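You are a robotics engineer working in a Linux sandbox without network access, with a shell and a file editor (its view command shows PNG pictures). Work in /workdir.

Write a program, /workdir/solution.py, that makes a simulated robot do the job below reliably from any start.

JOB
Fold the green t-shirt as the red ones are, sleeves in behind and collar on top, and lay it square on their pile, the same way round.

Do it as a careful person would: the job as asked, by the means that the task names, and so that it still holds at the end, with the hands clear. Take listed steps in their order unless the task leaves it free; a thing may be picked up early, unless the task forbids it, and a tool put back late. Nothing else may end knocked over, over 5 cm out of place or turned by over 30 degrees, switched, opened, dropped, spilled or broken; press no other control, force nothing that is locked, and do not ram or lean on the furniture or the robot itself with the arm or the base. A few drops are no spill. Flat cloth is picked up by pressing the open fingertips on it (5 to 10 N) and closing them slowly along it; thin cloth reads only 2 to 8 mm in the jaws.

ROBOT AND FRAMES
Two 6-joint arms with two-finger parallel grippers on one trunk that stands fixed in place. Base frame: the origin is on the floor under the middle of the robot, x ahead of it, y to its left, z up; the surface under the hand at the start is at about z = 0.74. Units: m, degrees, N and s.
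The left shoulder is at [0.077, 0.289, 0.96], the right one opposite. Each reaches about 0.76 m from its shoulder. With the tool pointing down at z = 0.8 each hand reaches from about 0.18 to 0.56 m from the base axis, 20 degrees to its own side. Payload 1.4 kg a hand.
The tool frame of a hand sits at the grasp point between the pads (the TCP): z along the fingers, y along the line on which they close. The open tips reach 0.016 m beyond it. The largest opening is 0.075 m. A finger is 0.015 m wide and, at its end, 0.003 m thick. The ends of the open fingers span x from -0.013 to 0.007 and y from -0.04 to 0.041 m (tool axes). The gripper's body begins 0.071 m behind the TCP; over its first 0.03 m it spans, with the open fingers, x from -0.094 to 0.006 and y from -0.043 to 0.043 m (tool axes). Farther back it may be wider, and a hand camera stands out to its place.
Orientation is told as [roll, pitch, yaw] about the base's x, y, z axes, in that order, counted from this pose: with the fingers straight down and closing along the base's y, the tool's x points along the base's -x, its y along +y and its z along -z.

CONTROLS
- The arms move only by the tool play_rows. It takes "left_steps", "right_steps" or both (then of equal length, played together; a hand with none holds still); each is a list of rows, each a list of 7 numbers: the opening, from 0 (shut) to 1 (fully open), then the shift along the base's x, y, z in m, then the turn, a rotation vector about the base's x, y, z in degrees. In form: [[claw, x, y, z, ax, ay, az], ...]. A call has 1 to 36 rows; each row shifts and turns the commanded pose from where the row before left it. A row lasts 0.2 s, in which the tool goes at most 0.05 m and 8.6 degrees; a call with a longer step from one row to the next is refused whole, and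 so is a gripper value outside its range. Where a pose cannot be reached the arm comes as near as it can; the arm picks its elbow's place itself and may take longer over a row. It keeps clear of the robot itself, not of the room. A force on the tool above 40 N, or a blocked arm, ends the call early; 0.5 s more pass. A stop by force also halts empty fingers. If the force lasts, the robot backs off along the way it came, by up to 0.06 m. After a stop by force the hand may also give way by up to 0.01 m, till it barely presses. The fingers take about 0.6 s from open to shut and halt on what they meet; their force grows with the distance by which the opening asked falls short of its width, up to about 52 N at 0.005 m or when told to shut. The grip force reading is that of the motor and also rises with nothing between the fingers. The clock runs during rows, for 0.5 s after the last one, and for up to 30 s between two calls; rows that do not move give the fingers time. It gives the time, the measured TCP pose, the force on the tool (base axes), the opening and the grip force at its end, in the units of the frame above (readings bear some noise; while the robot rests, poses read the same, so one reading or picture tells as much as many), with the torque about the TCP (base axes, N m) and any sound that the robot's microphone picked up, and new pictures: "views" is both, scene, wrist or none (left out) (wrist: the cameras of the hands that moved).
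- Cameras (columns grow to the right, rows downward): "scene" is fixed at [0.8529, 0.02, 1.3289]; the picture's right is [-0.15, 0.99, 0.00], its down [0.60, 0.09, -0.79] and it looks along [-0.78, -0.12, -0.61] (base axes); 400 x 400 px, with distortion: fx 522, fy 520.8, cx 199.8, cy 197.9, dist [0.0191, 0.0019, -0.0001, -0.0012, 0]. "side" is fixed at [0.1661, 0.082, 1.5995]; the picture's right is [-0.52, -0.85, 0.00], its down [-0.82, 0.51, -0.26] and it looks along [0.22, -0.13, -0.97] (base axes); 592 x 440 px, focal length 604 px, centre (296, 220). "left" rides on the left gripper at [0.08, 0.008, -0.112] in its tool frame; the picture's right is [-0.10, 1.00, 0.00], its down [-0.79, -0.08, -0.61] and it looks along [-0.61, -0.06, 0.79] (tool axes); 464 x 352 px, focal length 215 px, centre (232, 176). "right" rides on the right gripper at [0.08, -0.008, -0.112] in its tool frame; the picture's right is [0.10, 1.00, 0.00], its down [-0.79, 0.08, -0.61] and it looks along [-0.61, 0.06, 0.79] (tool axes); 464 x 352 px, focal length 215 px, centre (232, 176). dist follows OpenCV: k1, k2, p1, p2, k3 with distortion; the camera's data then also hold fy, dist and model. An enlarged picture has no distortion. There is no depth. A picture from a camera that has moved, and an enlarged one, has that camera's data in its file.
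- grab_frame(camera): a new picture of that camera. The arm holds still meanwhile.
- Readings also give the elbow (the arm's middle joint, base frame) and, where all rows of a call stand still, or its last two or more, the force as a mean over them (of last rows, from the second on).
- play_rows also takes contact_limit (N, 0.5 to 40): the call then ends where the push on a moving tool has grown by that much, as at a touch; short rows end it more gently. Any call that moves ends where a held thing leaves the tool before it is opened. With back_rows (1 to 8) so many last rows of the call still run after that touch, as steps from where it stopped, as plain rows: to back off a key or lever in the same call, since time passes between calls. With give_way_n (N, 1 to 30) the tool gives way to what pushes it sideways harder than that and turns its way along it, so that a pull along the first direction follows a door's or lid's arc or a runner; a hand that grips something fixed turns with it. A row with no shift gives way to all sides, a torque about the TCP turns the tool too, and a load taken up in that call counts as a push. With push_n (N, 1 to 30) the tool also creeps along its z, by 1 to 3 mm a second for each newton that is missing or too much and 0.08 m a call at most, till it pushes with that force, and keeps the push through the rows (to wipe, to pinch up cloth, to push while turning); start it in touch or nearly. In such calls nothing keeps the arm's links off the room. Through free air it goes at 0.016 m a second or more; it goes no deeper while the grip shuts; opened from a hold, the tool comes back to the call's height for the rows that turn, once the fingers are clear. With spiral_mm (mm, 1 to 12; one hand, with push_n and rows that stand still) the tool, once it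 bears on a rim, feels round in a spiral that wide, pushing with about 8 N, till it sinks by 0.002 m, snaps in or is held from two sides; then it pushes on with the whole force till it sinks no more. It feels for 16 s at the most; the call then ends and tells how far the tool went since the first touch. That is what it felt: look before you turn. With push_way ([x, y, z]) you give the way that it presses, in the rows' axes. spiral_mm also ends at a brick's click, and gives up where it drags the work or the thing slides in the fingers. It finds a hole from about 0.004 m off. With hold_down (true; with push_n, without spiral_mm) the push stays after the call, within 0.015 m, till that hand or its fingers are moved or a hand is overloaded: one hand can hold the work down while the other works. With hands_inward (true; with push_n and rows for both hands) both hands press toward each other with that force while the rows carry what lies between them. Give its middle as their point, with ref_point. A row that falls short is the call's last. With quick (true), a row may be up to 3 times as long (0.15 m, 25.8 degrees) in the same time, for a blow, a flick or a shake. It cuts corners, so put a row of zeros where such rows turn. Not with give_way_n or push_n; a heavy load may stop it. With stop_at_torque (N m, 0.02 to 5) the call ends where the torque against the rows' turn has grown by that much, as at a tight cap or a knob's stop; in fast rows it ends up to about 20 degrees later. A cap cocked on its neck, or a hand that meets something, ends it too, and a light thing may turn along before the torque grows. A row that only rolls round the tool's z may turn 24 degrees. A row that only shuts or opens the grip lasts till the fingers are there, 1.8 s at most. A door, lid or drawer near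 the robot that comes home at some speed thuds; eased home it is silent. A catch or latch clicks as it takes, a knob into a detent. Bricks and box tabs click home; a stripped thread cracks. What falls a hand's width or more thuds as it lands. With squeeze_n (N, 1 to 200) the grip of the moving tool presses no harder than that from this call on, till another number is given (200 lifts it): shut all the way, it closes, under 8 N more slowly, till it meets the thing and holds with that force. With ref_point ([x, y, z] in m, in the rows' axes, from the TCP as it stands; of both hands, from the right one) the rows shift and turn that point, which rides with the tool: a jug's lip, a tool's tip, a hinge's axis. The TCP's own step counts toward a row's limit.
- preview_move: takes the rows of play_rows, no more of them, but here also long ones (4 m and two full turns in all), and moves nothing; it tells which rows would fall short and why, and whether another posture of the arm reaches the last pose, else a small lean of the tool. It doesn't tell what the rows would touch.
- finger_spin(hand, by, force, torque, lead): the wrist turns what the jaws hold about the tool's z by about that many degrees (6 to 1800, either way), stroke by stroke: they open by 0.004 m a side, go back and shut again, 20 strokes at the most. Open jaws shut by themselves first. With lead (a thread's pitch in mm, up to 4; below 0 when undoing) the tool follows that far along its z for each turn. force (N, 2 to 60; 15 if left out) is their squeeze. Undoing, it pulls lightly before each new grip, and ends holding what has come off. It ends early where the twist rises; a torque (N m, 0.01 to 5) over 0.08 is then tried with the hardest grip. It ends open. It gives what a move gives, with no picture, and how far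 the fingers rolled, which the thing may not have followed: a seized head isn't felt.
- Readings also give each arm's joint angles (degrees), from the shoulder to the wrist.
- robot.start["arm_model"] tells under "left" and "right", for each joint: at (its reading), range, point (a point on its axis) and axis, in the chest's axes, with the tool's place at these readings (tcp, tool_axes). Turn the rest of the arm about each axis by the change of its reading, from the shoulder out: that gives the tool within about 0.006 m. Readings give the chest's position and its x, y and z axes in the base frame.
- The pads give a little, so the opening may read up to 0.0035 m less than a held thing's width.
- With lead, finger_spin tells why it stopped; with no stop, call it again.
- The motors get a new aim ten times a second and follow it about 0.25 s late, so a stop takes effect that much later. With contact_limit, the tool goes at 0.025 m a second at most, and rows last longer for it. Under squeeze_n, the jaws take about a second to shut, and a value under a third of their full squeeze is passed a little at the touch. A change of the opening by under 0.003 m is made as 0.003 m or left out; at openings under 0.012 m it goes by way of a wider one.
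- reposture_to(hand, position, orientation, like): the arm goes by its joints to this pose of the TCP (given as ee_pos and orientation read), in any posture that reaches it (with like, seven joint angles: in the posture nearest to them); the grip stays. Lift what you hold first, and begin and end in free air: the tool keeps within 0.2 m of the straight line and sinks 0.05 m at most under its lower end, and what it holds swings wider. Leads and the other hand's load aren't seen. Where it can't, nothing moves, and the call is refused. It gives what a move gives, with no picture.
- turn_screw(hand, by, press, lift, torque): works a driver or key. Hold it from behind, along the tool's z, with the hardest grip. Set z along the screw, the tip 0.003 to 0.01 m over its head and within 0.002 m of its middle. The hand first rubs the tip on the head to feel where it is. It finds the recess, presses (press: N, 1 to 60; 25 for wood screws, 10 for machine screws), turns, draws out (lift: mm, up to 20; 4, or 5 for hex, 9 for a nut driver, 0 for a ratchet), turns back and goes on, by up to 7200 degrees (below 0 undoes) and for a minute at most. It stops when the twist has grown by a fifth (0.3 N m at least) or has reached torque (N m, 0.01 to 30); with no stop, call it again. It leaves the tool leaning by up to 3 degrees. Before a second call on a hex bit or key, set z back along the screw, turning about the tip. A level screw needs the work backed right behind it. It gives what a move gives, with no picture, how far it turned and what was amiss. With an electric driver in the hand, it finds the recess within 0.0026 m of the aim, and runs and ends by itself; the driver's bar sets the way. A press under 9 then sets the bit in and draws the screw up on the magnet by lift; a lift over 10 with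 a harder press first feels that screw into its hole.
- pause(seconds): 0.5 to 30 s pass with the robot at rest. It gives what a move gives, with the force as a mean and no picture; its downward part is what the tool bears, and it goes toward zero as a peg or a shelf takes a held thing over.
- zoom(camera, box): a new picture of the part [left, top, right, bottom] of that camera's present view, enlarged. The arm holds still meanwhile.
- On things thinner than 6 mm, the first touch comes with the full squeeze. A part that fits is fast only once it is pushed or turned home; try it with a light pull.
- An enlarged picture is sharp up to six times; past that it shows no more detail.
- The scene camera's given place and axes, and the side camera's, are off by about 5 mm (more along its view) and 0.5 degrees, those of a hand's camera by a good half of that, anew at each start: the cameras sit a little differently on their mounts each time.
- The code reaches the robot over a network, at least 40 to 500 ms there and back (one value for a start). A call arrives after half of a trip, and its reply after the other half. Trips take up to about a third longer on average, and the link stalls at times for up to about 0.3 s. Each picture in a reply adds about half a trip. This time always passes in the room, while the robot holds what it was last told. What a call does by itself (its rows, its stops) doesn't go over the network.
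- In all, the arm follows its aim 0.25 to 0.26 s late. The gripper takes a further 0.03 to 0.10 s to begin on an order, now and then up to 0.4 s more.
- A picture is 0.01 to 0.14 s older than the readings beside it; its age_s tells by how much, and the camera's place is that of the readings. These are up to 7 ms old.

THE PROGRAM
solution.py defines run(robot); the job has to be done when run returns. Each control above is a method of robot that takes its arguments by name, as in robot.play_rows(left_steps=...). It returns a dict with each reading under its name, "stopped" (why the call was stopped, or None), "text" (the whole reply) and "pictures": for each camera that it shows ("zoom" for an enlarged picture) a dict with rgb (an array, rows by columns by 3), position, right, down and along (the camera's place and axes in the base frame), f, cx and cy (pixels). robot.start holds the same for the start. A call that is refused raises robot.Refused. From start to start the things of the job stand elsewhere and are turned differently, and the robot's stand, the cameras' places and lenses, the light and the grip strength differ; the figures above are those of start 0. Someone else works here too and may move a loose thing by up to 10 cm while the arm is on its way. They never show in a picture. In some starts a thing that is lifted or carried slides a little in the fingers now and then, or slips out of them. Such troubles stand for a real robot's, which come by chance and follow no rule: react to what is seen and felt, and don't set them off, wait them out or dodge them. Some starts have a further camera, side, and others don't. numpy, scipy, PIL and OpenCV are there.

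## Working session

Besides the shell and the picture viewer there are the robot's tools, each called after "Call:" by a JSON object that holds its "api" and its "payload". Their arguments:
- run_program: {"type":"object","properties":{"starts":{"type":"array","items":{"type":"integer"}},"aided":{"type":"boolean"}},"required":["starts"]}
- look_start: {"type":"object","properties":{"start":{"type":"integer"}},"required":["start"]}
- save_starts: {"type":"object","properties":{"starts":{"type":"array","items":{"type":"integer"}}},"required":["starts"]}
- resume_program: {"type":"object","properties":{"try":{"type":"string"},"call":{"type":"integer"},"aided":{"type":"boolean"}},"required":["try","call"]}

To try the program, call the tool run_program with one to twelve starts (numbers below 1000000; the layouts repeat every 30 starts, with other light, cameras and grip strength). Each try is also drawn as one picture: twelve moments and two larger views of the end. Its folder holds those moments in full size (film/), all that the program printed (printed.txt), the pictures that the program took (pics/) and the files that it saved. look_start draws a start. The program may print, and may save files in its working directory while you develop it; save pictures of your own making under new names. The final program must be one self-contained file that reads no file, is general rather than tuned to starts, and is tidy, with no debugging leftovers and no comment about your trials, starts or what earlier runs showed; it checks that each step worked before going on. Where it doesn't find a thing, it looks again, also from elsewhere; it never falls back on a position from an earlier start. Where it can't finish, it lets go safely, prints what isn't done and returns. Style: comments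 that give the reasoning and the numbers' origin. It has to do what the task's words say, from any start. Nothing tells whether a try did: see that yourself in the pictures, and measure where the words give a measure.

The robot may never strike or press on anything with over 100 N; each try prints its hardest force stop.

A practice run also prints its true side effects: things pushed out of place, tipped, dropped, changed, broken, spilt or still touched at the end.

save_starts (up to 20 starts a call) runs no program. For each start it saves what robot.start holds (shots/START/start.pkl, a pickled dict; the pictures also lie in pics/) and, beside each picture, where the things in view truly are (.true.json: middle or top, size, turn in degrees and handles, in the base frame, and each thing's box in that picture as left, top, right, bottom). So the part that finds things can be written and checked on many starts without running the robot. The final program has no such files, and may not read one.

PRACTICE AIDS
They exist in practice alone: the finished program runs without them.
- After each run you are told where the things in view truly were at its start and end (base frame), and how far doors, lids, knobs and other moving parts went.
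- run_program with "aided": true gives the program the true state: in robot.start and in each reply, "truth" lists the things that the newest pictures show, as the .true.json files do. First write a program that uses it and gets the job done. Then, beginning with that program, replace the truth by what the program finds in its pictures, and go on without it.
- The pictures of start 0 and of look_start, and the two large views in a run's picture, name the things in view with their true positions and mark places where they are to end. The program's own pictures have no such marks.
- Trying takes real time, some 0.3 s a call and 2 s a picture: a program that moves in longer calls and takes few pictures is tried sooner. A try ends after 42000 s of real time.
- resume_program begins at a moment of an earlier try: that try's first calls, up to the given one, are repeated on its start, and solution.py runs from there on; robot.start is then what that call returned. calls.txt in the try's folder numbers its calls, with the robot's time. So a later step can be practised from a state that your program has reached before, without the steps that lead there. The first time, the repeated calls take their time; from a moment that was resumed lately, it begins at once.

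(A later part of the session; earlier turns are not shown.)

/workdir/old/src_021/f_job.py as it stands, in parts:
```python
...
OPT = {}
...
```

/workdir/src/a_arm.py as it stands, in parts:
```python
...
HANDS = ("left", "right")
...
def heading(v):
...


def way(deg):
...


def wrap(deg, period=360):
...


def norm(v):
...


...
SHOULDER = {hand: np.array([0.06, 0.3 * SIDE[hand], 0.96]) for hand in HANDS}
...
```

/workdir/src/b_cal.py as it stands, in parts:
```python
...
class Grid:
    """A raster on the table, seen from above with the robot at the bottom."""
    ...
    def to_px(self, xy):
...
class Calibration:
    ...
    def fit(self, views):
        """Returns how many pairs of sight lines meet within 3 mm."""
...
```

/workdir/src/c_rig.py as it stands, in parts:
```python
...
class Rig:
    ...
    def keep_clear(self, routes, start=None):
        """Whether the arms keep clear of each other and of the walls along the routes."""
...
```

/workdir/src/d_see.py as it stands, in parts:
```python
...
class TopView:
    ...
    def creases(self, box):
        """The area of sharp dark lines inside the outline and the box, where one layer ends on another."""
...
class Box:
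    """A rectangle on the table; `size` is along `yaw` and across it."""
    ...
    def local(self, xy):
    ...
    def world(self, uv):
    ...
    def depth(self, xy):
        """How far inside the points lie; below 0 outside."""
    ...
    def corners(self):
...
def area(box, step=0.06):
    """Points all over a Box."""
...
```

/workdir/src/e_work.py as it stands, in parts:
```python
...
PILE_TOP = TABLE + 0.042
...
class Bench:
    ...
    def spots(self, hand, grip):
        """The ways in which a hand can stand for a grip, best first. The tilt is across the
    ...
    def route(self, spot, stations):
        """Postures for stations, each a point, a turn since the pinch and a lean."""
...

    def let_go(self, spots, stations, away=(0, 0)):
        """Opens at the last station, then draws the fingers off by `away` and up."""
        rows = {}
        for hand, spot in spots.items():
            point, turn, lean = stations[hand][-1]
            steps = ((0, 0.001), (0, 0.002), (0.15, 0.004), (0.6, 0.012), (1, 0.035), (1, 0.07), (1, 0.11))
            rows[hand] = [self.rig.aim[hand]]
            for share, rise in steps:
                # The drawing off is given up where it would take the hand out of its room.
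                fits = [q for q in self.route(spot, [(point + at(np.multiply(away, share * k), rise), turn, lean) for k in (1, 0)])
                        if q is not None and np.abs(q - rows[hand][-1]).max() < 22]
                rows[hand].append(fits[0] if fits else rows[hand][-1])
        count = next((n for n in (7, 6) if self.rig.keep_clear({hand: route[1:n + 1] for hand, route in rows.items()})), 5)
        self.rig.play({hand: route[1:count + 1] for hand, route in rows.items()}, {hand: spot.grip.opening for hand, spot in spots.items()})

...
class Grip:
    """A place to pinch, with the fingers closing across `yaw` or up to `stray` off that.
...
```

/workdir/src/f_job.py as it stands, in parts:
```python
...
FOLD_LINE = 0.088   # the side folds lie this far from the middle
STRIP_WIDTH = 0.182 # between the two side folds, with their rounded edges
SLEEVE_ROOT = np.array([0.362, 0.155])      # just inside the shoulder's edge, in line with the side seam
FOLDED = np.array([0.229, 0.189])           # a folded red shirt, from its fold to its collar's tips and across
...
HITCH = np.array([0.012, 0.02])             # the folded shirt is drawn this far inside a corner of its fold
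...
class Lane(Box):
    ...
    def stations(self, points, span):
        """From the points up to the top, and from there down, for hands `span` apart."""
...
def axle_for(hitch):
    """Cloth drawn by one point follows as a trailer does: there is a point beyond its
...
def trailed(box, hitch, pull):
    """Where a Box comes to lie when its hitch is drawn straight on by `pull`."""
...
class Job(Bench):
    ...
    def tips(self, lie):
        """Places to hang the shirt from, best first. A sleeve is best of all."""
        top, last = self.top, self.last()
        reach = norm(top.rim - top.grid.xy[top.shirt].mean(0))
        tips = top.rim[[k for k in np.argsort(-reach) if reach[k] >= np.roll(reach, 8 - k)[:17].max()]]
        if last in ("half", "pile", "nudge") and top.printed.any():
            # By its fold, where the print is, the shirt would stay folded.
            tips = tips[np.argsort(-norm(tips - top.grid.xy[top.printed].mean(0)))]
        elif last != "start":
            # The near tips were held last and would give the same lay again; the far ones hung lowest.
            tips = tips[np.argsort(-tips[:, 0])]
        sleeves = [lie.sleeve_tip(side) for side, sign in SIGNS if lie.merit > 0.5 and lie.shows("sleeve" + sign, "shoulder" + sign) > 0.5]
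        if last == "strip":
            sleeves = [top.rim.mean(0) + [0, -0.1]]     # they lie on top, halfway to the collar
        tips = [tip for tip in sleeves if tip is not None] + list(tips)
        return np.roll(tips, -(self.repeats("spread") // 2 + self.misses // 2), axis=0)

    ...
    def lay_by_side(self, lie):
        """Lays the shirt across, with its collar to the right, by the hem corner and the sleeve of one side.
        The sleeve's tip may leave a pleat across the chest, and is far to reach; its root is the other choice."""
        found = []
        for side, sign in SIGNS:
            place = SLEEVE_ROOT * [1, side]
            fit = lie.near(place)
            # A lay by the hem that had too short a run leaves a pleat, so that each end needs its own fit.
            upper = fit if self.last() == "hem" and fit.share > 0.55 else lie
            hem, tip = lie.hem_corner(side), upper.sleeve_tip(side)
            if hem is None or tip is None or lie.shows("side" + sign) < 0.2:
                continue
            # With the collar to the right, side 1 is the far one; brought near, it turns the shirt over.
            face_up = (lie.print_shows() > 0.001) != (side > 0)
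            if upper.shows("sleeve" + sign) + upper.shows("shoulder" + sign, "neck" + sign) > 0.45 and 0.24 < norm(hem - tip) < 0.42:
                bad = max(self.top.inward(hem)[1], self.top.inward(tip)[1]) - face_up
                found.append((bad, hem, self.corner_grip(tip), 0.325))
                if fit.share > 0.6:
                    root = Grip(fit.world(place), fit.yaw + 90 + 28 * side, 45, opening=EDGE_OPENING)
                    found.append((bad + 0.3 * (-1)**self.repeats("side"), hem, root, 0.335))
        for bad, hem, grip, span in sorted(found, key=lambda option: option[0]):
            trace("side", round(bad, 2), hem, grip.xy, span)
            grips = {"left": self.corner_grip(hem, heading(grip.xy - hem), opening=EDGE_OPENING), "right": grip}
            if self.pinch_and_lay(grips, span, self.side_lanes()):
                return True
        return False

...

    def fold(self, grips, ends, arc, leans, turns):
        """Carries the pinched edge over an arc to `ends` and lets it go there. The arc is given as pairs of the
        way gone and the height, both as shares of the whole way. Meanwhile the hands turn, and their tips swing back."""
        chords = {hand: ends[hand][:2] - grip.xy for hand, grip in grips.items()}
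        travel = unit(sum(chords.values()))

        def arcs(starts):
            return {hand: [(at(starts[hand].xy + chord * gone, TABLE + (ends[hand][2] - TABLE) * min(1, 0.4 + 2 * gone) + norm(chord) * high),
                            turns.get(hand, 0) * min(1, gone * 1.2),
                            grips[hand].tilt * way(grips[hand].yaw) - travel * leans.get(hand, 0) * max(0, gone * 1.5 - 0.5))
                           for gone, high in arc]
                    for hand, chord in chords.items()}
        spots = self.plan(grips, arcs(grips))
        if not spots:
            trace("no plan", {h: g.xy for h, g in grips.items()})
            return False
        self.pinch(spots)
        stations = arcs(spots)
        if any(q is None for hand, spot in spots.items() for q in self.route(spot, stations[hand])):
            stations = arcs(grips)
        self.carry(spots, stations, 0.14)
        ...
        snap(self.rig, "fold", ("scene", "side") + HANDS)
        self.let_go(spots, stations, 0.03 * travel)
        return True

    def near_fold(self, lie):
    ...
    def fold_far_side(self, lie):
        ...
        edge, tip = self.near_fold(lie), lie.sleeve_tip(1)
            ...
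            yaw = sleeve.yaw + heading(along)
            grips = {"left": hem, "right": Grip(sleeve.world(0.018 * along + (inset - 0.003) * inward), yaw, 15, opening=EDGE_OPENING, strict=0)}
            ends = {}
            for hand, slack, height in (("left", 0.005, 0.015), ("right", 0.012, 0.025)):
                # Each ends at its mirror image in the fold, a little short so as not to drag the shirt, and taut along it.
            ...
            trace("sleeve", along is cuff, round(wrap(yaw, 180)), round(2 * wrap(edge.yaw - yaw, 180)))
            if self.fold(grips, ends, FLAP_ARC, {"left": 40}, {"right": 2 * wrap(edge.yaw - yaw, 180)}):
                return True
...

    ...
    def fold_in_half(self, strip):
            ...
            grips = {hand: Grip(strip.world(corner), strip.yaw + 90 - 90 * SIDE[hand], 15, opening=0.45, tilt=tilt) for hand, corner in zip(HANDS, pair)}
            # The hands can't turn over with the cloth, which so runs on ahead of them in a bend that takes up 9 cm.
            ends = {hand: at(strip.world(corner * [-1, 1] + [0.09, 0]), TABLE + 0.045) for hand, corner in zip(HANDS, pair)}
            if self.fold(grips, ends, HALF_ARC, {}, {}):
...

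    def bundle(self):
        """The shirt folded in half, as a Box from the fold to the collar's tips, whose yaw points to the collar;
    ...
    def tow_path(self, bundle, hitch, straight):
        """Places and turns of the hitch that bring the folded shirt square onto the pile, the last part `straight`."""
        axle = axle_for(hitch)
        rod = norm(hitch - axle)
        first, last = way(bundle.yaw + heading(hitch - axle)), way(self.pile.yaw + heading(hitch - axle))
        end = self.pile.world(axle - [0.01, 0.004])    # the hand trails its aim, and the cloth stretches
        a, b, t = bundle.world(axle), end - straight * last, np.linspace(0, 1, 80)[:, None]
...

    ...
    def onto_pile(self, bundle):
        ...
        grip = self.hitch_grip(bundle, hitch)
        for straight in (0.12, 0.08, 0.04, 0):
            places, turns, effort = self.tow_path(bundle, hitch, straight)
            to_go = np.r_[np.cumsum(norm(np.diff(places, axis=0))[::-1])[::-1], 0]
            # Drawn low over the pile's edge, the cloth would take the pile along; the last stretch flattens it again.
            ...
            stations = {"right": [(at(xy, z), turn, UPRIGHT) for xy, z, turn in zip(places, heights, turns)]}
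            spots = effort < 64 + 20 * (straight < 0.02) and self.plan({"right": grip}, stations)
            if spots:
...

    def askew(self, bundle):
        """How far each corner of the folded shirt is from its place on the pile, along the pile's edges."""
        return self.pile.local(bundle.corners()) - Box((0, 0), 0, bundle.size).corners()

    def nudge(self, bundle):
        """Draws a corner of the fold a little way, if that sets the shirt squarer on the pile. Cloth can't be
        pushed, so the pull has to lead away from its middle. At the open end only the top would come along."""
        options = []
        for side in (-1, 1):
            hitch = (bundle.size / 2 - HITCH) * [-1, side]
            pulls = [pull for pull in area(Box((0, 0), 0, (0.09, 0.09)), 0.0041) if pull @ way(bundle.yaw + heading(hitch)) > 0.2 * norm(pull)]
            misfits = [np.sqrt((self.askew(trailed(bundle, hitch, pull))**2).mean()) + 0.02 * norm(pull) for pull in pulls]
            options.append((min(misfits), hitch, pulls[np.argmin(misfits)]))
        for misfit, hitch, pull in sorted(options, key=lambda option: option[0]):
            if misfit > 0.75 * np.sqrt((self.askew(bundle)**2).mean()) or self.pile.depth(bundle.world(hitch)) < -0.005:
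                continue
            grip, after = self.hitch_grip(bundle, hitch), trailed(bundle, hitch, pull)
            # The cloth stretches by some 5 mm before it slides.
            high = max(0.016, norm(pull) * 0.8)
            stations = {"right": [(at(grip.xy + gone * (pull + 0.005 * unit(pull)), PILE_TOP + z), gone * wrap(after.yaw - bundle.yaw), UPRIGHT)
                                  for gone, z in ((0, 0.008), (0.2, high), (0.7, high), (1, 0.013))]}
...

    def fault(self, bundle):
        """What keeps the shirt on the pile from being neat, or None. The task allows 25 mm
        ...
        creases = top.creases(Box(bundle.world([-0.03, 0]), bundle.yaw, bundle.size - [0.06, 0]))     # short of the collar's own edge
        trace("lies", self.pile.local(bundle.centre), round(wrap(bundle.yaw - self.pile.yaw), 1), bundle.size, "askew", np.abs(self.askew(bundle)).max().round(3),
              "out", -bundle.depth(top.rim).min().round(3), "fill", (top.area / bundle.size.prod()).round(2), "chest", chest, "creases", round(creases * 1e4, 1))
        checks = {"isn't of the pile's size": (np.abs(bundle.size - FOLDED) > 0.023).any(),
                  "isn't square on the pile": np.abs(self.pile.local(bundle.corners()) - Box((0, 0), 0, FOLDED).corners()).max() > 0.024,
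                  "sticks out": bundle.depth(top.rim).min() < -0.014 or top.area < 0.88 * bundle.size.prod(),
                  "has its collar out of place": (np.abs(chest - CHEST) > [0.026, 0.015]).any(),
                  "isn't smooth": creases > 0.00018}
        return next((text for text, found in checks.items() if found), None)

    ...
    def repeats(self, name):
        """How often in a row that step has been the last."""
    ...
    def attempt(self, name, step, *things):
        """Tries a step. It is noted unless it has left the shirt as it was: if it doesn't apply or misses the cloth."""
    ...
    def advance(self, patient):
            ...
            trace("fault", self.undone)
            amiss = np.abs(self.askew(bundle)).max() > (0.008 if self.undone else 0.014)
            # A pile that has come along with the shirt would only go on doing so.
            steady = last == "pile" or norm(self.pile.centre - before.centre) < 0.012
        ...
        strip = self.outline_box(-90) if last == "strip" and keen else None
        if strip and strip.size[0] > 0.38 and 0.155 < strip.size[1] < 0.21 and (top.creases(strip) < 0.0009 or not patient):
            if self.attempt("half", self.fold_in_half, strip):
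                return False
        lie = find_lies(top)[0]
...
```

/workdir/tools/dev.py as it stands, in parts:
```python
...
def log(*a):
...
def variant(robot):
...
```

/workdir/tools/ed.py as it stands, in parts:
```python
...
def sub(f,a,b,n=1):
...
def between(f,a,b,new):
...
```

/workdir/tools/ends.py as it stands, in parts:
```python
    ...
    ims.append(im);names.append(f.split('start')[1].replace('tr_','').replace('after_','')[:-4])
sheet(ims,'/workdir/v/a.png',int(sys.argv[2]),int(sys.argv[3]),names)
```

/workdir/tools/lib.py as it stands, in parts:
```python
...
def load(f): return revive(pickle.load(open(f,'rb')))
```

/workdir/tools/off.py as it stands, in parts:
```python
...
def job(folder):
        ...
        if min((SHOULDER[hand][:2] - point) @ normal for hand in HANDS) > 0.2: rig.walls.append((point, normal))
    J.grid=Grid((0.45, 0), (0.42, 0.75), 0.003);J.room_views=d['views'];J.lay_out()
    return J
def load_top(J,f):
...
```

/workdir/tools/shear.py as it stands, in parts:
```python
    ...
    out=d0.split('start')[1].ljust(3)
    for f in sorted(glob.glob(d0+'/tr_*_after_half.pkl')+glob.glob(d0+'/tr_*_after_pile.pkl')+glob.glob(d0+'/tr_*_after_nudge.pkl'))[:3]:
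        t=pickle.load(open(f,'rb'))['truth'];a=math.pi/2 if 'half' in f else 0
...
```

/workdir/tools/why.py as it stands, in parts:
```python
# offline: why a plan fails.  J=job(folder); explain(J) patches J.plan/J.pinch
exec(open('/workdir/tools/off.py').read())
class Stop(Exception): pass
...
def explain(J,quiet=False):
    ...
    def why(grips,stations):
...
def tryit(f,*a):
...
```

```bash
cd /workdir; python3 - <<'E'
exec(open('/workdir/tools/ed.py').read())
sub(F,'STRIP_WIDTH = 0.182 # between the two side folds, with their rounded edges','STRIP_WIDTH = 0.191 # between the two side folds, with the cloth that their rounded edges take up')
sub(F,'''            # A lay by the hem that had too short a run leaves a pleat, so that each end needs its own fit.
            upper = fit if self.last() == "hem" and fit.share > 0.55 else lie''','''            # Where a lay has left a pleat across the chest, each end needs its own fit.
            upper = fit if self.last() in ("hem", "side") and fit.share > 0.52 else lie''')
sub(F,'0.24 < norm(hem - tip) < 0.42','0.21 < norm(hem - tip) < 0.42')
sub(F,'''        return np.roll(tips, -(self.repeats("spread") // 2 + self.misses // 2), axis=0)''','''        # Every second time that this hasn't led on to folding, the next tip has its turn.
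        vain = list(itertools.takewhile("over".__ne__, reversed(self.history))).count("spread")
        return np.roll(tips, -(vain // 2 % 3 + self.misses // 2), axis=0)''')
sub(F,'''    def fold(self, grips, ends, arc, leans, turns):''','''    def fold(self, grips, ends, arc, leans, turns, sweep=0):''')
sub(F,'''        self.let_go(spots, stations, 0.03 * travel)
        return True
''','''        self.let_go(spots, stations, 0.03 * travel, {"right": sweep * travel})
        return True
''')
sub(W,'''    def let_go(self, spots, stations, away=(0, 0)):
        """Opens at the last station, then draws the fingers off by `away` and up."""
        rows = {}
        for hand, spot in spots.items():
            point, turn, lean = stations[hand][-1]
            steps = ((0, 0.001), (0, 0.002), (0.15, 0.004), (0.6, 0.012), (1, 0.035), (1, 0.07), (1, 0.11))
''','''    def let_go(self, spots, stations, away=(0, 0), sweep={}):
        """Opens at the last station, then draws the fingers off by `away` and up."""
        rows = {}
        extra = 3 * any(np.any(v) for v in sweep.values())
        for hand, spot in spots.items():
            point, turn, lean = stations[hand][-1]
            steps = ((0, 0.001), (0, 0.002), (0.15, 0.004), (0.6, 0.012), (1, 0.035), (1, 0.07), (1, 0.11))
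            if extra and hand in sweep:
                k = norm(sweep[hand]) / norm(np.array(away))
                steps = ((0, 0), (0, 0), (0.1, 0), (0.3 * k, -0.002), (0.55 * k, -0.002), (0.8 * k, 0), (k, 0.006), (k + 0.3, 0.03), (k + 0.3, 0.07), (k + 0.3, 0.11))
            elif extra:
                steps += steps[-1:] * 3
''')
sub(W,'''count = next((n for n in (7, 6) if self.rig.keep_clear({hand: route[1:n + 1] for hand, route in rows.items()})), 5)''','''count = next((n for n in (7 + extra, 6 + extra) if self.rig.keep_clear({hand: route[1:n + 1] for hand, route in rows.items()})), 5 + extra)''')
sub(F,'''Grip(sleeve.world(0.018 * along + (inset - 0.003) * inward)''','''Grip(sleeve.world(OPT["along"] * along + (inset - 0.003) * inward)''')
sub(F,'''(("left", 0.005, 0.015), ("right", 0.012, 0.025))''','''(("left", 0.005, 0.015), ("right", 0.018, 0.025))''')
sub(F,'''{"right": 2 * wrap(edge.yaw - yaw, 180)}):''','''{"right": 2 * wrap(edge.yaw - yaw, 180)}, OPT["sweep"]):''')
sub(F,'''which so runs on ahead of them in a bend that takes up 9 cm.''','''which so runs on ahead of them in a bend that takes up 9 cm.''')
sub(F,'''corner * [-1, 1] + [0.09, 0]''','''corner * [-1, 1] + [0.093, 0]''')
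between(F,'''        axle = axle_for(hitch)
        rod = norm(hitch - axle)
        first,''','''        end = self.pile.world(axle''','''        # Over a long way cloth gives in its plane, and swings into line as a trailer of half the length would.
        rod, line = 0.088, heading(hitch - axle_for(hitch))
        axle, first, last = hitch - rod * way(line), way(bundle.yaw + line), way(self.pile.yaw + line)
''')
E
sed -n '/def tow_path/,/def hitch_grip/p' src/f_job.py; cat tools/ed.py
```

```text
    def tow_path(self, bundle, hitch, straight):
        """Places and turns of the hitch that bring the folded shirt square onto the pile, the last part `straight`."""
        # Over a long way cloth gives in its plane, and swings into line as a trailer of half the length would.
        rod, line = 0.088, heading(hitch - axle_for(hitch))
        axle, first, last = hitch - rod * way(line), way(bundle.yaw + line), way(self.pile.yaw + line)
        end = self.pile.world(axle - [0.01, 0.004])    # the hand trails its aim, and the cloth stretches
        a, b, t = bundle.world(axle), end - straight * last, np.linspace(0, 1, 80)[:, None]
        curves = []
        for ahead, behind in itertools.product((0.03, 0.06, 0.1, 0.15, 0.2, 0.3, 0.4), repeat=2):
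            p, q = a + ahead * first, b - behind * last
            track = (1 - t)**3 * a + 3 * t * (1 - t) * ((1 - t) * p + t * q) + t**3 * b
            facing = unit((1 - t)**2 * (p - a) + 2 * t * (1 - t) * (q - p) + t * t * (b - q))
            steer = math.degrees(math.atan(rod * (norm(np.diff(facing, axis=0)) / norm(np.diff(track, axis=0))).max()))
            places = np.vstack([track + rod * facing, end + rod * last])
            # A gentle curve is best, unless it leads more than 0.66 m from the shoulder, where the hand lies flat.
            curves.append((steer + 400 * max(0, norm(places - SHOULDER["right"][:2]).max() - 0.66), places, facing))
        effort, places, facing = min(curves, key=lambda curve: curve[0])
        turns = [wrap(heading(v) - heading(first)) for v in (*facing, last)]
        gone = np.r_[0, np.cumsum(norm(np.diff(places, axis=0)))]
        stops = np.linspace(0, gone[-1], max(4, math.ceil(gone[-1] / 0.03)) + 1)
        trace("tow", round(straight, 2), round(effort), round(gone[-1], 2), norm(places - SHOULDER["right"][:2]).max().round(2))
        return np.array([np.interp(stops, gone, x) for x in places.T]).T, np.interp(stops, gone, turns), effort

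    def hitch_grip(self, bundle, hitch):
import re
A,C,D,S,W,F=['/workdir/src/'+n+'.py' for n in ('a_arm','c_rig','d_see','d_shirt','e_work','f_job')]
def sub(f,a,b,n=1):
    s=open(f).read();assert s.count(a)>=1,(f,a);assert n!=1 or s.count(a)==1,(f,a,s.count(a));open(f,'w').write(s.replace(a,b))
def between(f,a,b,new):
    s=open(f).read();i=s.index(a);j=s.index(b,i) if b else len(s);open(f,'w').write(s[:i]+new+s[j:])
```

```bash
cd /workdir; python3 - <<'E'
exec(open('/workdir/tools/ed.py').read())
sub(F,'''        """Places and turns of the hitch that bring the folded shirt square onto the pile, the last part `straight`."""''','''        """Places and turns of the hitch that bring the folded shirt square onto the pile, the
        last part `straight`; and a figure for how hard that way is on the cloth and the arm."""''')
sub(F,'''        trace("tow", round(straight, 2), round(effort), round(gone[-1], 2), norm(places - SHOULDER["right"][:2]).max().round(2))
        return np.array([np.interp(stops, gone, x) for x in places.T]).T, np.interp(stops, gone, turns), effort''','''        return np.array([np.interp(stops, gone, x) for x in places.T]).T, np.interp(stops, gone, turns), effort - 130 * straight''')
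sub(F,'''        for straight in (0.12, 0.08, 0.04, 0):
            places, turns, effort = self.tow_path(bundle, hitch, straight)
''','''        paths = [self.tow_path(bundle, hitch, straight) for straight in (0.2, 0.17, 0.14, 0.11, 0.08, 0.04)]
        for places, turns, effort in sorted(paths, key=lambda path: path[2]):
            trace("tow", [round(path[2]) for path in paths], round(effort), norm(places - SHOULDER["right"][:2]).max().round(2))
''')
sub(F,'''effort < 64 + 20 * (straight < 0.02) and self.plan''','''effort < 70 and self.plan''')
E
cat > exp/e16.py <<'E'
OPT={'along':0.018,'sweep':0}
def overdue(job):
    last=job.history[-1] if job.history else ''
    return time.time()-_T0>(6600 if last in ('over','strip','half') else 4800) and last not in ('pile','nudge') or time.time()-_T0>7200
_run=run
ORDER=[]
@guarded
def run(robot):
    V=variant(robot);K=ORDER.index(V) if V in ORDER else V%12
    OPT.update(along=(0.018,0.04)[K%2],sweep=(0,0.055)[K//2%2]);trace('variant',K,OPT)
    _run(robot)
E
cat tools/mk.sh; head -12 tools/tops.py; tools/mk.sh exp/e16.py; cat > /tmp/t50.py <<'E'
exec(open('/workdir/tools/off.py').read())
import re
trace=lambda *a,**k:None
im=np.full((900,1400,3),255,np.uint8)
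cols=[(255,0,0),(0,160,0),(0,0,255),(200,0,200),(0,160,200),(120,120,0),(0,0,0),(128,128,128),(255,128,0)]
for n,s in enumerate((62,83,87,74,77,68,86,66,75)):
    fo=f'/workdir/runs/023_start{s}';J=job(fo)
    f=sorted(glob.glob(fo+'/tr_*_after_half.pkl'))[0];load_top(J,f);J.history=['half']
    b=J.bundle();hitch=HITCH-b.size/2
    S=(0.2, 0.17, 0.14, 0.11, 0.08, 0.04);paths=[J.tow_path(b,hitch,st) for st in S];k=np.argmin([p[2] for p in paths]);places,turns,eff=paths[k]
    P=J.pile.local(places)
    px=lambda p:(int(700-(p[1]-0.3)*1500),int(620-p[0]*1500))
    for a,c in zip(P,P[1:]): cv2.line(im,px(a),px(c),cols[n],2)
    cv2.putText(im,f'{s} st {S[k]} eff {eff:.0f} reach {norm(places-SHOULDER["right"][:2]).max():.2f}',(20,30+25*n),0,0.7,cols[n],2)
    print(s,[round(p[2]) for p in paths],'last headings',[round(heading(v)) for v in np.diff(P,axis=0)[-14:]])
for a,c in zip(Box((0,0),0,FOLDED).corners(),np.roll(Box((0,0),0,FOLDED).corners(),1,0)): cv2.line(im,px(a),px(c),(0,0,200),1)
cv2.imwrite('/workdir/v/a.png',cv2.resize(im,None,fx=0.7,fy=0.7,interpolation=cv2.INTER_AREA))
E
python3 /tmp/t50.py
```

```text
#!/bin/bash
# usage: mk.sh exp/file.py   (dev build: src/*.py + harness + experiment)
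cd /workdir; (echo "import os;os.environ['OPENBLAS_NUM_THREADS']='1'"; cat src/*.py tools/dev.py "$@") > solution.py; python3 -c "import ast;ast.parse(open('solution.py').read())"; date
# usage: tops.py out cols width glob...  : top-view mosaics of trace files with outline and truth
exec(open('/workdir/tools/lib.py').read())
def mosaic(views,g,z=TABLE+0.003):
    acc=np.zeros(g.shape+(3,),np.float32);W=np.zeros(g.shape,np.float32)
    for v in views:
        w=v.sees(g,2.2,z)/((0.2+v.slant(g)**2)*(v.C[2]-z))**4
        wood=colours(v)[...,2]>0
        gain=np.float32([215,170,115])/np.median(v.rgb[wood],axis=0) if wood.sum()>500 else 1
        acc+=v.warp(v.rgb,g,z)*gain*w[...,None];W+=w
    return (acc/(W[...,None]+1e-9)).clip(0,255).astype(np.uint8)[...,::-1].copy()
def draw(f,centre=None,half=(0.3,0.36),step=0.0018):
    d=load(f);views=d['views']
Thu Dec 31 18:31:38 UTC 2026
62 [33, 27, 23, 19, 16, 15] last headings [-96, -102, -109, -116, -124, -131, -137, -142, -147, -151, -154, -156, -154, -148]
83 [4, 4, 6, 8, 10, 13] last headings [-125, -134, -141, -147, -151, -154, -156, -158, -151, -149, -149, -149, -149, -149]
87 [11, 7, 7, 9, 11, 14] last headings [-113, -123, -131, -139, -145, -149, -152, -155, -157, -151, -148, -148, -148, -148]
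74 [7, 7, 6, 9, 11, 14] last headings [-115, -124, -132, -139, -145, -149, -153, -155, -157, -150, -148, -148, -148, -148]
77 [7, 8, 10, 11, 13, 16] last headings [-116, -129, -141, -151, -157, -161, -164, -152, -148, -148, -148, -148, -148, -148]
68 [0, 2, 4, 6, 9, 12] last headings [-132, -140, -145, -149, -152, -155, -157, -151, -148, -148, -148, -148, -148, -148]
86 [3, 5, 7, 8, 9, 11] last headings [-119, -131, -140, -148, -154, -158, -161, -151, -147, -147, -147, -147, -147, -147]
66 [-4, -2, 0, 3, 6, 9] last headings [-132, -137, -143, -146, -149, -152, -154, -149, -146, -146, -146, -146, -146, -146]
75 [16, 17, 17, 18, 19, 20] last headings [-125, -140, -151, -156, -159, -159, -160, -150, -148, -148, -148, -148, -148, -148]
```

View /workdir/v/a.png

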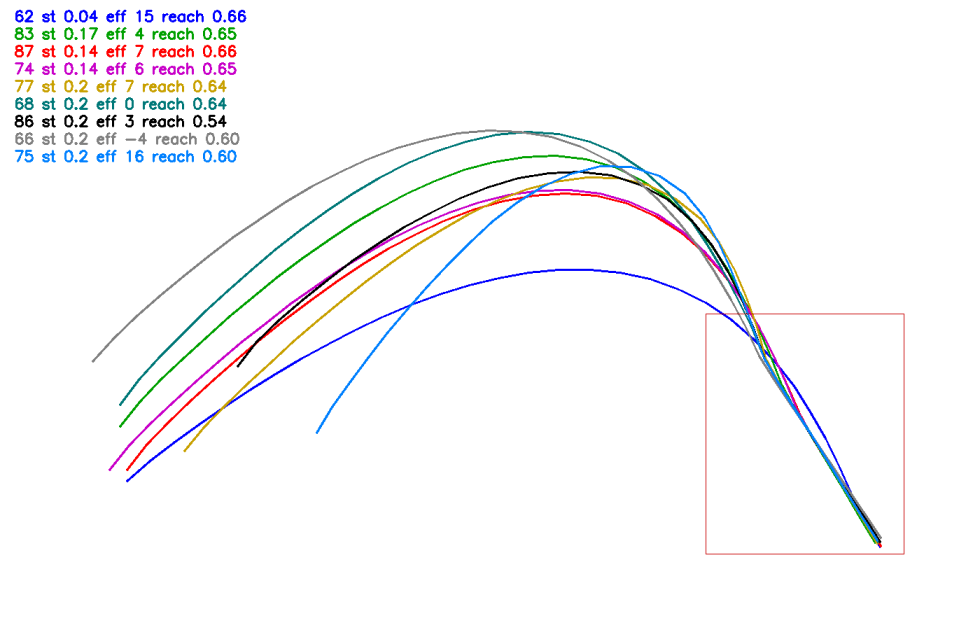

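```bash
cd /workdir; python3 - <<'E'
exec(open('/workdir/tools/ed.py').read())
sub(F,'''unless it leads more than 0.66 m from the shoulder, where the hand lies flat.''','''unless it leads more than 0.68 m from the shoulder, where the hand lies flat.''')
sub(F,'''.max() - 0.66), places, facing))''','''.max() - 0.68), places, facing))''')
sub(F,'''        """How far each corner of the folded shirt is from its place on the pile, along the pile's edges."""
        return self.pile.local(bundle.corners()) - Box((0, 0), 0, bundle.size).corners()''','''        """How far each corner of the folded shirt is from the pile's corner, along and across."""
        return np.abs(self.pile.local(bundle.corners()) - Box((0, 0), 0, FOLDED).corners())''')
between(F,'''    def nudge(self, bundle):''','''            grip, after = self.hitch_grip''','''    def nudge(self, bundle):
        """Draws a corner a little way, if that sets the shirt squarer on the pile. Cloth can't be pushed, so the pull
        has to lead away from its middle. At the open end the layers may part, so that is the second choice."""
        def misfit(box):
            return (self.askew(box)**4).mean()**0.25

        options = []
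        for end, side in itertools.product((-1, 1), repeat=2):
            hitch = (bundle.size / 2 - HITCH) * [end, side]
            pulls = [pull for pull in area(Box((0, 0), 0, (0.09, 0.09)), 0.0041) if pull @ way(bundle.yaw + heading(hitch)) > 0.2 * norm(pull)]
            costs = [misfit(trailed(bundle, hitch, pull)) + 0.02 * norm(pull) + 0.002 * (end > 0) for pull in pulls]
            options.append((min(costs), hitch, pulls[np.argmin(costs)]))
        for cost, hitch, pull in sorted(options, key=lambda option: option[0]):
            if cost > misfit(bundle) - 0.002 or self.pile.depth(bundle.world(hitch)) < -0.005:
                continue
''')
sub(F,'''"askew", np.abs(self.askew(bundle)).max().round(3)''','''"askew", self.askew(bundle).max().round(3)''')
sub(F,'''np.abs(self.pile.local(bundle.corners()) - Box((0, 0), 0, FOLDED).corners()).max() > 0.024''','''self.askew(bundle).max() > 0.023''')
sub(F,'''[0.026, 0.015]''','''[0.035, 0.018]''')
sub(F,'''"isn't smooth": creases > 0.00018''','''"isn't smooth": creases > 0.0003''')
sub(F,'''            amiss = np.abs(self.askew(bundle)).max() > (0.008 if self.undone else 0.014)
''','''            amiss = self.askew(bundle).max() > 0.019
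''')
sub(F,'''0.155 < strip.size[1] < 0.21 and (top.creases(strip) < 0.0009 or not patient):
            if self.attempt("half", self.fold_in_half, strip):
                return False''','''0.16 < strip.size[1] < 0.212 and self.attempt("half", self.fold_in_half, strip):
            return False''')
E
tools/mk.sh exp/e16.py; cat > /tmp/t55.py <<'E'
exec(open('/workdir/tools/why.py').read())
import re
trace=lambda *a,**k:print('   #',*a) if a[0] in('nudge','lies') else 0
for f in sorted(glob.glob('/workdir/runs/023_start*/tr_*_after_pile.pkl')+glob.glob('/workdir/runs/023_start*/tr_*_after_nudge.pkl')):
    fo=f.rsplit('/',1)[0];J=explain(job(fo));load_top(J,f);J.history=['pile'];L=open(fo+'/log.txt').read()
    m=re.findall(r"# pile \{'centre': array\(\[(.*?)\]\), 'yaw': (.*?),",L)[1];J.pile=Box(np.array(eval(m[0])),float(m[1]),J.pile.size);J.rig.block=J.pile,PILE_TOP
    print(f[14:]);b=J.bundle();print('    ',J.fault(b),tryit(J.nudge,b) if J.askew(b).max()>0.019 else '-')
E
python3 /tmp/t55.py
```

```text
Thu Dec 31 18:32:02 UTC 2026
023_start62/tr_228_after_pile.pklTraceback (most recent call last):
  File "/tmp/t55.py", line 7, in <module>
    print(f[14:]);b=J.bundle();print('    ',J.fault(b),tryit(J.nudge,b) if J.askew(b).max()>0.019 else '-')
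                                            ~~~~~~~^^^
  File "/workdir/src/f_job.py", line 489, in fault
    chest = bundle.local(top.grid.xy[top.printed]).mean(0)
            ^^^^^^^^^^^^
AttributeError: 'NoneType' object has no attribute 'local'
```

```bash
cd /workdir; sed -i 's/Grid((0.45, 0), (0.42, 0.75), 0.003)/Grid((0.45, -0.1), (0.45, 0.85), 0.003)/' tools/off.py; python3 /tmp/t55.py 2>&1 | cut -c1-190
```

```text
023_start62/tr_228_after_pile.pkl
   # lies [ 0.019 -0.031] -16.7 [0.21  0.171] askew 0.074 out 0.005 fill 0.97 chest [-0.06  -0.025] creases 0.0
   # nudge [-0.093  0.066] [-0.045 -0.   ] expect [-0.012 -0.017] -6.5
     isn't square on the pile {'right': (-107, 23.0, array([ 0.445, -0.668]))}
023_start62/tr_241_after_nudge.pkl
   # lies [-0.001 -0.017] -2.9 [0.221 0.177] askew 0.028 out 0.003 fill 1.02 chest [-0.065 -0.02 ] creases 0.2
   fail right [ 0.598 -0.68 ] depth 0.256 spots 0 
   # nudge [-0.099  0.068] [-0.012  0.004] expect [-0.012 -0.011] -1.8
     isn't square on the pile {'right': (-93, 9.0, array([ 0.401, -0.67 ]))}
023_start66/tr_251_after_pile.pkl
   # lies [-0.001  0.003] 0.5 [0.202 0.179] askew 0.015 out 0.004 fill 1.01 chest [-0.041 -0.022] creases 0.0
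     isn't of the pile's size -
023_start68/tr_212_after_pile.pkl
   # lies [0.001 0.002] -1.6 [0.217 0.177] askew 0.011 out 0.004 fill 1.02 chest [-0.053 -0.024] creases 0.0
     None -
023_start74/tr_221_after_pile.pkl
   # lies [ 0.007 -0.012] -7.1 [0.211 0.177] askew 0.032 out 0.005 fill 1.02 chest [-0.054 -0.022] creases 0.1
   # nudge [-0.093  0.069] [-0.02  -0.008] expect [-0.006 -0.01 ] -1.0
     isn't square on the pile {'right': (-96, 0.0, array([ 0.374, -0.612]))}
023_start74/tr_230_after_nudge.pkl
   # lies [-0.003 -0.004] -1.3 [0.216 0.177] askew 0.013 out 0.006 fill 1.02 chest [-0.058 -0.022] creases 0.0
     None -
023_start75/tr_213_after_pile.pkl
   # lies [ 0.002 -0.002] -3.5 [0.222 0.169] askew 0.019 out 0.007 fill 1.03 chest [-0.072 -0.02 ] creases 2.4
     None -
023_start75/tr_225_after_nudge.pkl
   # lies [-0.002 -0.   ] -1.8 [0.224 0.171] askew 0.013 out 0.004 fill 1.02 chest [-0.074 -0.017] creases 2.7
     None -
023_start75/tr_233_after_nudge.pkl
   # lies [-0. -0.] -2.1 [0.222 0.17 ] askew 0.014 out 0.007 fill 1.02 chest [-0.072 -0.017] creases 0.7
     None -
023_start77/tr_216_after_pile.pkl
   # lies [ 0.007 -0.008] -4.7 [0.214 0.171] askew 0.026 out 0.006 fill 1.03 chest [-0.055 -0.03 ] creases 0.9
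   # nudge [-0.095  0.065] [-0.016 -0.004] expect [-0.005 -0.005] -0.6
     isn't square on the pile {'right': (-95, 0.0, array([ 0.37 , -0.513]))}
023_start77/tr_228_after_nudge.pkl
   # lies [ 0.001 -0.006] -2.5 [0.219 0.171] askew 0.019 out 0.004 fill 1.02 chest [-0.055 -0.026] creases 0.1
     None False
023_start83/tr_222_after_pile.pkl
   # lies [ 0.008 -0.028] -15.1 [0.216 0.164] askew 0.071 out 0.005 fill 0.97 chest [-0.062 -0.023] creases 0.0
   # nudge [-0.096  0.062] [-0.045 -0.008] expect [-0.022 -0.018] -3.9
     isn't of the pile's size {'right': (-104, 0.0, array([ 0.336, -0.67 ]))}
023_start83/tr_231_after_nudge.pkl
   # lies [-0.009 -0.015] -7.8 [0.226 0.167] askew 0.041 out 0.011 fill 1.02 chest [-0.068 -0.023] creases 0.0
   # nudge [0.101 0.064] [0.004 0.029] expect [0.003 0.   ] -0.2
     isn't square on the pile {'right': (-81, 34.0, array([ 0.505, -0.688]))}
023_start86/tr_225_after_pile.pkl
   # lies [0.009 0.005] -1.8 [0.216 0.176] askew 0.019 out 0.004 fill 1.02 chest [-0.057 -0.016] creases 0.3
     None -
023_start87/tr_238_after_pile.pkl
   # lies [ 0.009 -0.022] -14.1 [0.22  0.179] askew 0.057 out 0.01 fill 1.0 chest [-0.066 -0.01 ] creases 1.4
   # nudge [-0.098  0.07 ] [-0.041 -0.012] expect [-0.016 -0.016] -2.7
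     isn't square on the pile {'right': (-103, 0.0, array([ 0.379, -0.657]))}
023_start87/tr_250_after_nudge.pkl
   # lies [-0.007 -0.013] -6.3 [0.236 0.181] askew 0.031 out 0.008 fill 1.01 chest [-0.077 -0.01 ] creases 2.5
   # nudge [0.106 0.07 ] [-0.     0.025] expect [ 0.001 -0.001] 0.5
     isn't square on the pile {'right': (-80, 39.0, array([ 0.555, -0.677]))}
```

```bash
cd /workdir; cat tools/mock.py; (time V=1 python3 tools/mock.py 10) 2>&1 | tail -5; grep "# " /tmp/mock/log.txt | cut -c1-330 | head -20
```

```text
# kinematic stand-in for the robot: catches crashes, refused rows and unreachable poses. usage: mock.py room_id
import sys,os,shutil
src=open('/workdir/solution.py').read()
os.makedirs('/tmp/mock',exist_ok=True);shutil.rmtree('/tmp/mock');os.makedirs('/tmp/mock');os.chdir('/tmp/mock')
exec(compile(src,'/workdir/solution.py','exec'))
Calibration.SAG=0;Calibration.fit=lambda s,v:([s.place(x) for x in v],1000)[1]
LAY={'0':((0.41,-0.431),0,(0.44,0.03)),'2':((0.51,-0.73),0,(0.47,-0.3)),'9':((0.36,-0.48),0,(0.33,-0.03)),'27':((0.46,-0.73),0,(0.48,-0.35)),
 '10':((0.126,-0.595),-45,(0.39,-0.32)),'16':((0.725,-0.08),45,(0.45,0.225)),'25':((0.80,-0.15),45,(0.54,0.12)),'20':((0.731,0.41),90,(0.32,0.36))}
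class Mock:
    class Refused(Exception): pass
    def __init__(s,lay):
        c,yaw,heap=LAY[lay];s.pile=Box(c,yaw,(0.229,0.189));s.table=Box(s.pile.world([0.185,0.35]),yaw,(0.8,1.12))
        s.g=Grid((0.5,0),1.2,0.003);s.shape=np.array([[.1,0],[.05,.09],[-.04,.11],[-.12,.02],[-.08,-.07],[.04,-.12]])+heap
        s.cmd={h:forward(h,np.array([30,15,85,78,90,30.])) for h in HANDS};s.w={h:0.075 for h in HANDS};s.t=0;s.span=0.5;s.hold={h:0 for h in HANDS};s.paint();s.start=s.reply(HANDS)
    def paint(s):
        im=np.zeros(s.g.shape+(3,),np.uint8)+np.uint8([120,118,115]);im[s.g.fill(s.table.corners())>0]=(200,160,105)
        im[s.g.fill(s.pile.corners())>0]=(150,55,55);im[s.g.fill(Box(s.pile.world([-.04,0]),s.pile.yaw,(.09,.03)).corners())>0]=(220,220,215)
        im[s.g.fill(s.shape)>0]=(60,92,60)
        if getattr(s,'print_',None) is not None: im[s.g.fill(s.print_)>0]=(220,220,215)
        s.im=im
    def actual(s,h):
        p,R=s.cmd[h];low=(p+R@TIP)[2]-0.01*math.hypot(R[0,2],R[1,2])
        if all(s.hold.values()):
            d=s.cmd[OTHER[h]][0]-p;over=norm(d)-s.span
            if over>0 and inverse(h,p+unit(d)*over/2,R) is not None: p=p+unit(d)*over/2
        return p+[0,0,max(0,TABLE-low)],R
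    def pic(s,h):
        p,R=s.actual(h);k=SIDE[h]
        along=unit(R@[-0.61,-0.06*k,0.79]);right=unit(R@[-0.1*k,1,0]);right=unit(right-along*(right@along));down=np.cross(along,right)
        C=p+R@[0.08,0.008*k,-0.112];K=np.array([[215,0,231.5],[0,215,175.5],[0,0,1]]);x,y=s.g.corner-C[:2]
        A=np.array([[0,-s.g.step,x],[-s.g.step,0,y],[0,0,TABLE-C[2]]])
        rgb=cv2.warpPerspective(s.im,K@np.array([right,down,along])@A,(464,352))
        return dict(rgb=rgb,position=C,right=right,down=down,along=along,f=215,cx=232,cy=176)
    def reply(s,cams=()):
        r=dict(time=s.t,stopped=None,text='',pictures={h:s.pic(h) for h in cams})
        for h in HANDS:
            p,R=s.actual(h);q=inverse(h,p,R)
            r[h+'_ee_pos']=p;r[h+'_joint angles']=np.insert(q,2,0);r[h+'_gripper_width']=s.w[h];r[h+'_ft_force']=[0,0,0]
        return r
    def grab_frame(s,camera): return dict(pictures=s.reply([camera])['pictures'])
    def reposture_to(s,hand,position,orientation,like):
        s.cmd[hand]=(np.array(position),Rotation.from_euler('xyz',orientation,degrees=True).as_matrix()@DOWN);s.t+=2;return s.reply()
    def preview_move(s,**kw): return dict(text='fine')
    def pause(s,seconds): s.t+=seconds;return s.reply()
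    def play_rows(s,views='none',quick=False,**kw):
        st={h:np.array(kw[h+'_steps']) for h in HANDS if h+'_steps' in kw};n={len(v) for v in st.values()};assert len(n)==1;n=n.pop();assert 1<=n<=36
        for i in range(n):
            for h,v in st.items():
                r=v[i];m=3 if quick else 1;assert 0<=r[0]<=1 and norm(r[1:4])<=0.05*m and norm(r[4:])<=8.6*m,r
                p,R=s.cmd[h];s.cmd[h]=(p+r[1:4],Rotation.from_rotvec(r[4:],degrees=True).as_matrix()@R)
                q=inverse(h,*s.cmd[h])
                if q is None or (q<LOW-.01).any() or (q>HIGH+.01).any(): print('!! out of range',h,i,q,s.cmd[h][0])
                if r[0]>0.05: s.w[h]=r[0]*0.075;s.hold[h]=0
                elif s.w[h]>0.004: s.hold[h]=s.cmd[h][0][2]<0.84;s.w[h]=0.003*s.hold[h];s.span=max(0.3,norm(s.cmd['left'][0]-s.cmd['right'][0])+0.05)
                c,rad=body(h,inverse(h,*s.actual(h)))
                if (c[3:,2]-rad[3:]).min()<TABLE-0.005: print('!! low',h,(c[:,2]-rad).round(3))
            g=gap({h:inverse(h,*s.actual(h)) for h in HANDS})
            if g<0.01: (a,ra),(b,rb)=(body(h,inverse(h,*s.actual(h))) for h in HANDS);G=norm(a[:,None]-b)-ra[:,None]-rb;print('!! arms near',round(g,3),_N[0],i,np.unravel_index(G.argmin(),G.shape))
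        s.t+=n*0.2+0.6
        return s.reply(list(st) if views!='none' else ())
M=Mock(sys.argv[1])
variant=lambda r:int(os.environ.get('V',0))
_tr=trace
def trace(tag,*a,**d):
    _tr(tag,*a)
    if tag=='pinched': mock_hook(M,a,d);M.paint()
def mock_hook(M,a,d):
    import inspect
    fr={f.function:f.frame for f in inspect.stack()};J=fr['pinch'].f_locals['self'];y=J.middle;M.print_=None
    def up(b): M.shape=b.world(FLAT);M.print_=Box(b.world(PRINT),0,(.05,.05)).corners()
    def bund(b): M.shape=b.corners();M.print_=Box(b.world([-.04,-.012]),0,(.06,.06)).corners()
    if 'spread' in fr:
        M.n=getattr(M,'n',0)+1
        if M.n%2: M.shape=np.array([[.5,0.08],[.46,.12],[.3,-.2],[.44,-.05]])+[0,y]
        else: b=Box((max(.27,J.front)+.28,y),176,(0,0));M.shape=b.world(np.c_[FLAT[:,0].clip(None,.3),FLAT[:,1]])
    elif 'lay_by_side' in fr: up(Box((J.side_lanes()[0].centre[0]+.175,y+0.18),-87,(0,0)))
    elif 'lay_by_hem' in fr: lane=J.hem_lanes()[0];up(Box(lane.world([-.012,0]),lane.yaw+float(os.environ.get('T',5)),(0,0)))
    elif 'turn_over' in fr: M.b=b=Box((max(0.362,M.table.corners()[:,0].min()+.11),y+0.2),-90,(0,0));M.shape=b.world(np.c_[FLAT[:,0],FLAT[:,1].clip(-0.088)])
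    elif 'fold_far_side' in fr: M.shape=M.b.world(np.c_[FLAT[:,0],FLAT[:,1].clip(-0.088,0.09)])
    elif 'fold_in_half' in fr: bund(Box(M.b.world([0.11,0]),88,(0.22,0.18)))
    elif 'onto_pile' in fr: bund(Box(M.pile.world([0,0.02]),M.pile.yaw+9,(.22,.18)))
    elif 'nudge' in fr: bund(Box(M.pile.world([0,0.002]),M.pile.yaw+1,(.22,.18)))
try: run(M)
finally:
    if len(sys.argv)>2: print(open('log.txt').read())
    print('time',M.t,'calls',_N[0],'cpu',time.process_time())
time 33.0 calls 82 cpu 4.263576905

real	0m4.397s
user	0m4.236s
sys	0m0.140s
   # variant 1 {'along': 0.04, 'sweep': 0}
   # reset left [ 0. -0. -0.  0.  0.  0.]
   # reset right [ 0. -0. -0.  0.  0.  0.]
   # room 1000 {'left': array([0., 0., 0.]), 'right': array([0., 0., 0.])} {'centre': array([ 0.49 , -0.465]), 'yaw': 44, 'size': array([1.112, 0.744])} {'centre': array([ 0.136, -0.582]), 'yaw': -45.0, 'size': array([0.216, 0.188])}
   # touch left [0.614 0.   ] 35.0 0.0
   # TROUBLE the arms are in each other's way
```

```bash
cd /workdir; cat > /tmp/t56.py <<'E'
exec(open('/workdir/tools/lib.py').read())
import json
ims=[]
for s in (10,16,25,20):
    T=[t for f in glob.glob(f'/workdir/shots/{s}/pics/*.true.json') for t in json.load(open(f))['things']]
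    red=[t for t in T if 'red' in t['name']];green=[t for t in T if 'green' in t['name']]
    c,yaw={10:((0.126,-0.595),-45),16:((0.725,-0.08),45),25:((0.80,-0.15),45),20:((0.731,0.41),90)}[s]
    print(s,{t['name'] for t in T},[(t['centre'],t['yaw']) for t in red][:2],green[0]['centre'])
    g=Grid((0.45,0),(0.75,1.0),0.0028);im=np.full(g.shape+(3,),255,np.uint8)
    P=lambda pts:[np.round(g.to_px(np.array(pts))).astype(np.int32)]
    pile=Box(c,yaw,FOLDED);table=Box(pile.world([0.16,0.35]),yaw,(0.74,1.12))
    cv2.fillPoly(im,P(table.corners()),(150,200,230));cv2.fillPoly(im,P(pile.corners()),(60,60,200));cv2.polylines(im,P([pile.centre,pile.world([0.14,0])]),0,(0,0,0),2)
    cv2.fillPoly(im,P(np.array(green[0]['corners'])[:,:2]),(60,160,60))
    cv2.fillPoly(im,P(Box((0.05,0),0,(0.25,0.9)).corners()),(90,90,90))
    for h,col in zip(HANDS,((200,0,0),(0,120,0))):
        for r,w in ((0.63,2),(0.73,1)): cv2.polylines(im,P([SHOULDER[h][:2]+r*way(a) for a in range(-130,131,3)]),0,col,w)
    for x in np.arange(-0.2,1.2,0.1):
        for y in np.arange(-0.9,1,0.1): cv2.circle(im,tuple(P([[x,y]])[0][0].tolist()),1,(0,0,0),-1)
    cv2.putText(im,str(s),(5,25),0,0.9,(0,0,0),2);ims.append(im)
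cv2.imwrite('/workdir/v/a.png',np.vstack([np.hstack(ims[:2]),np.hstack(ims[2:])]))
E
python3 /tmp/t56.py; python3 tools/sheet.py v/b.png 4 370 $(for s in 10 16 25 20; do ls shots/$s/pics/000_scene.png; done) $(for s in 10 16 25 20; do ls shots/$s/pics/000_right.png; done) $(for s in 10 16 25 20; do ls shots/$s/pics/000_left.png; done)
```

```text
10 {'folded red t-shirt', 'green t-shirt'} [([0.126, -0.595, 0.771], -134.0), ([0.136, -0.599, 0.75], -136.0)] [0.399, -0.321, 0.767]
16 {'green t-shirt'} [] [0.461, 0.22, 0.767]
25 {'green t-shirt'} [] [0.554, 0.125, 0.767]
20 {'green t-shirt'} [] [0.328, 0.356, 0.767]
```

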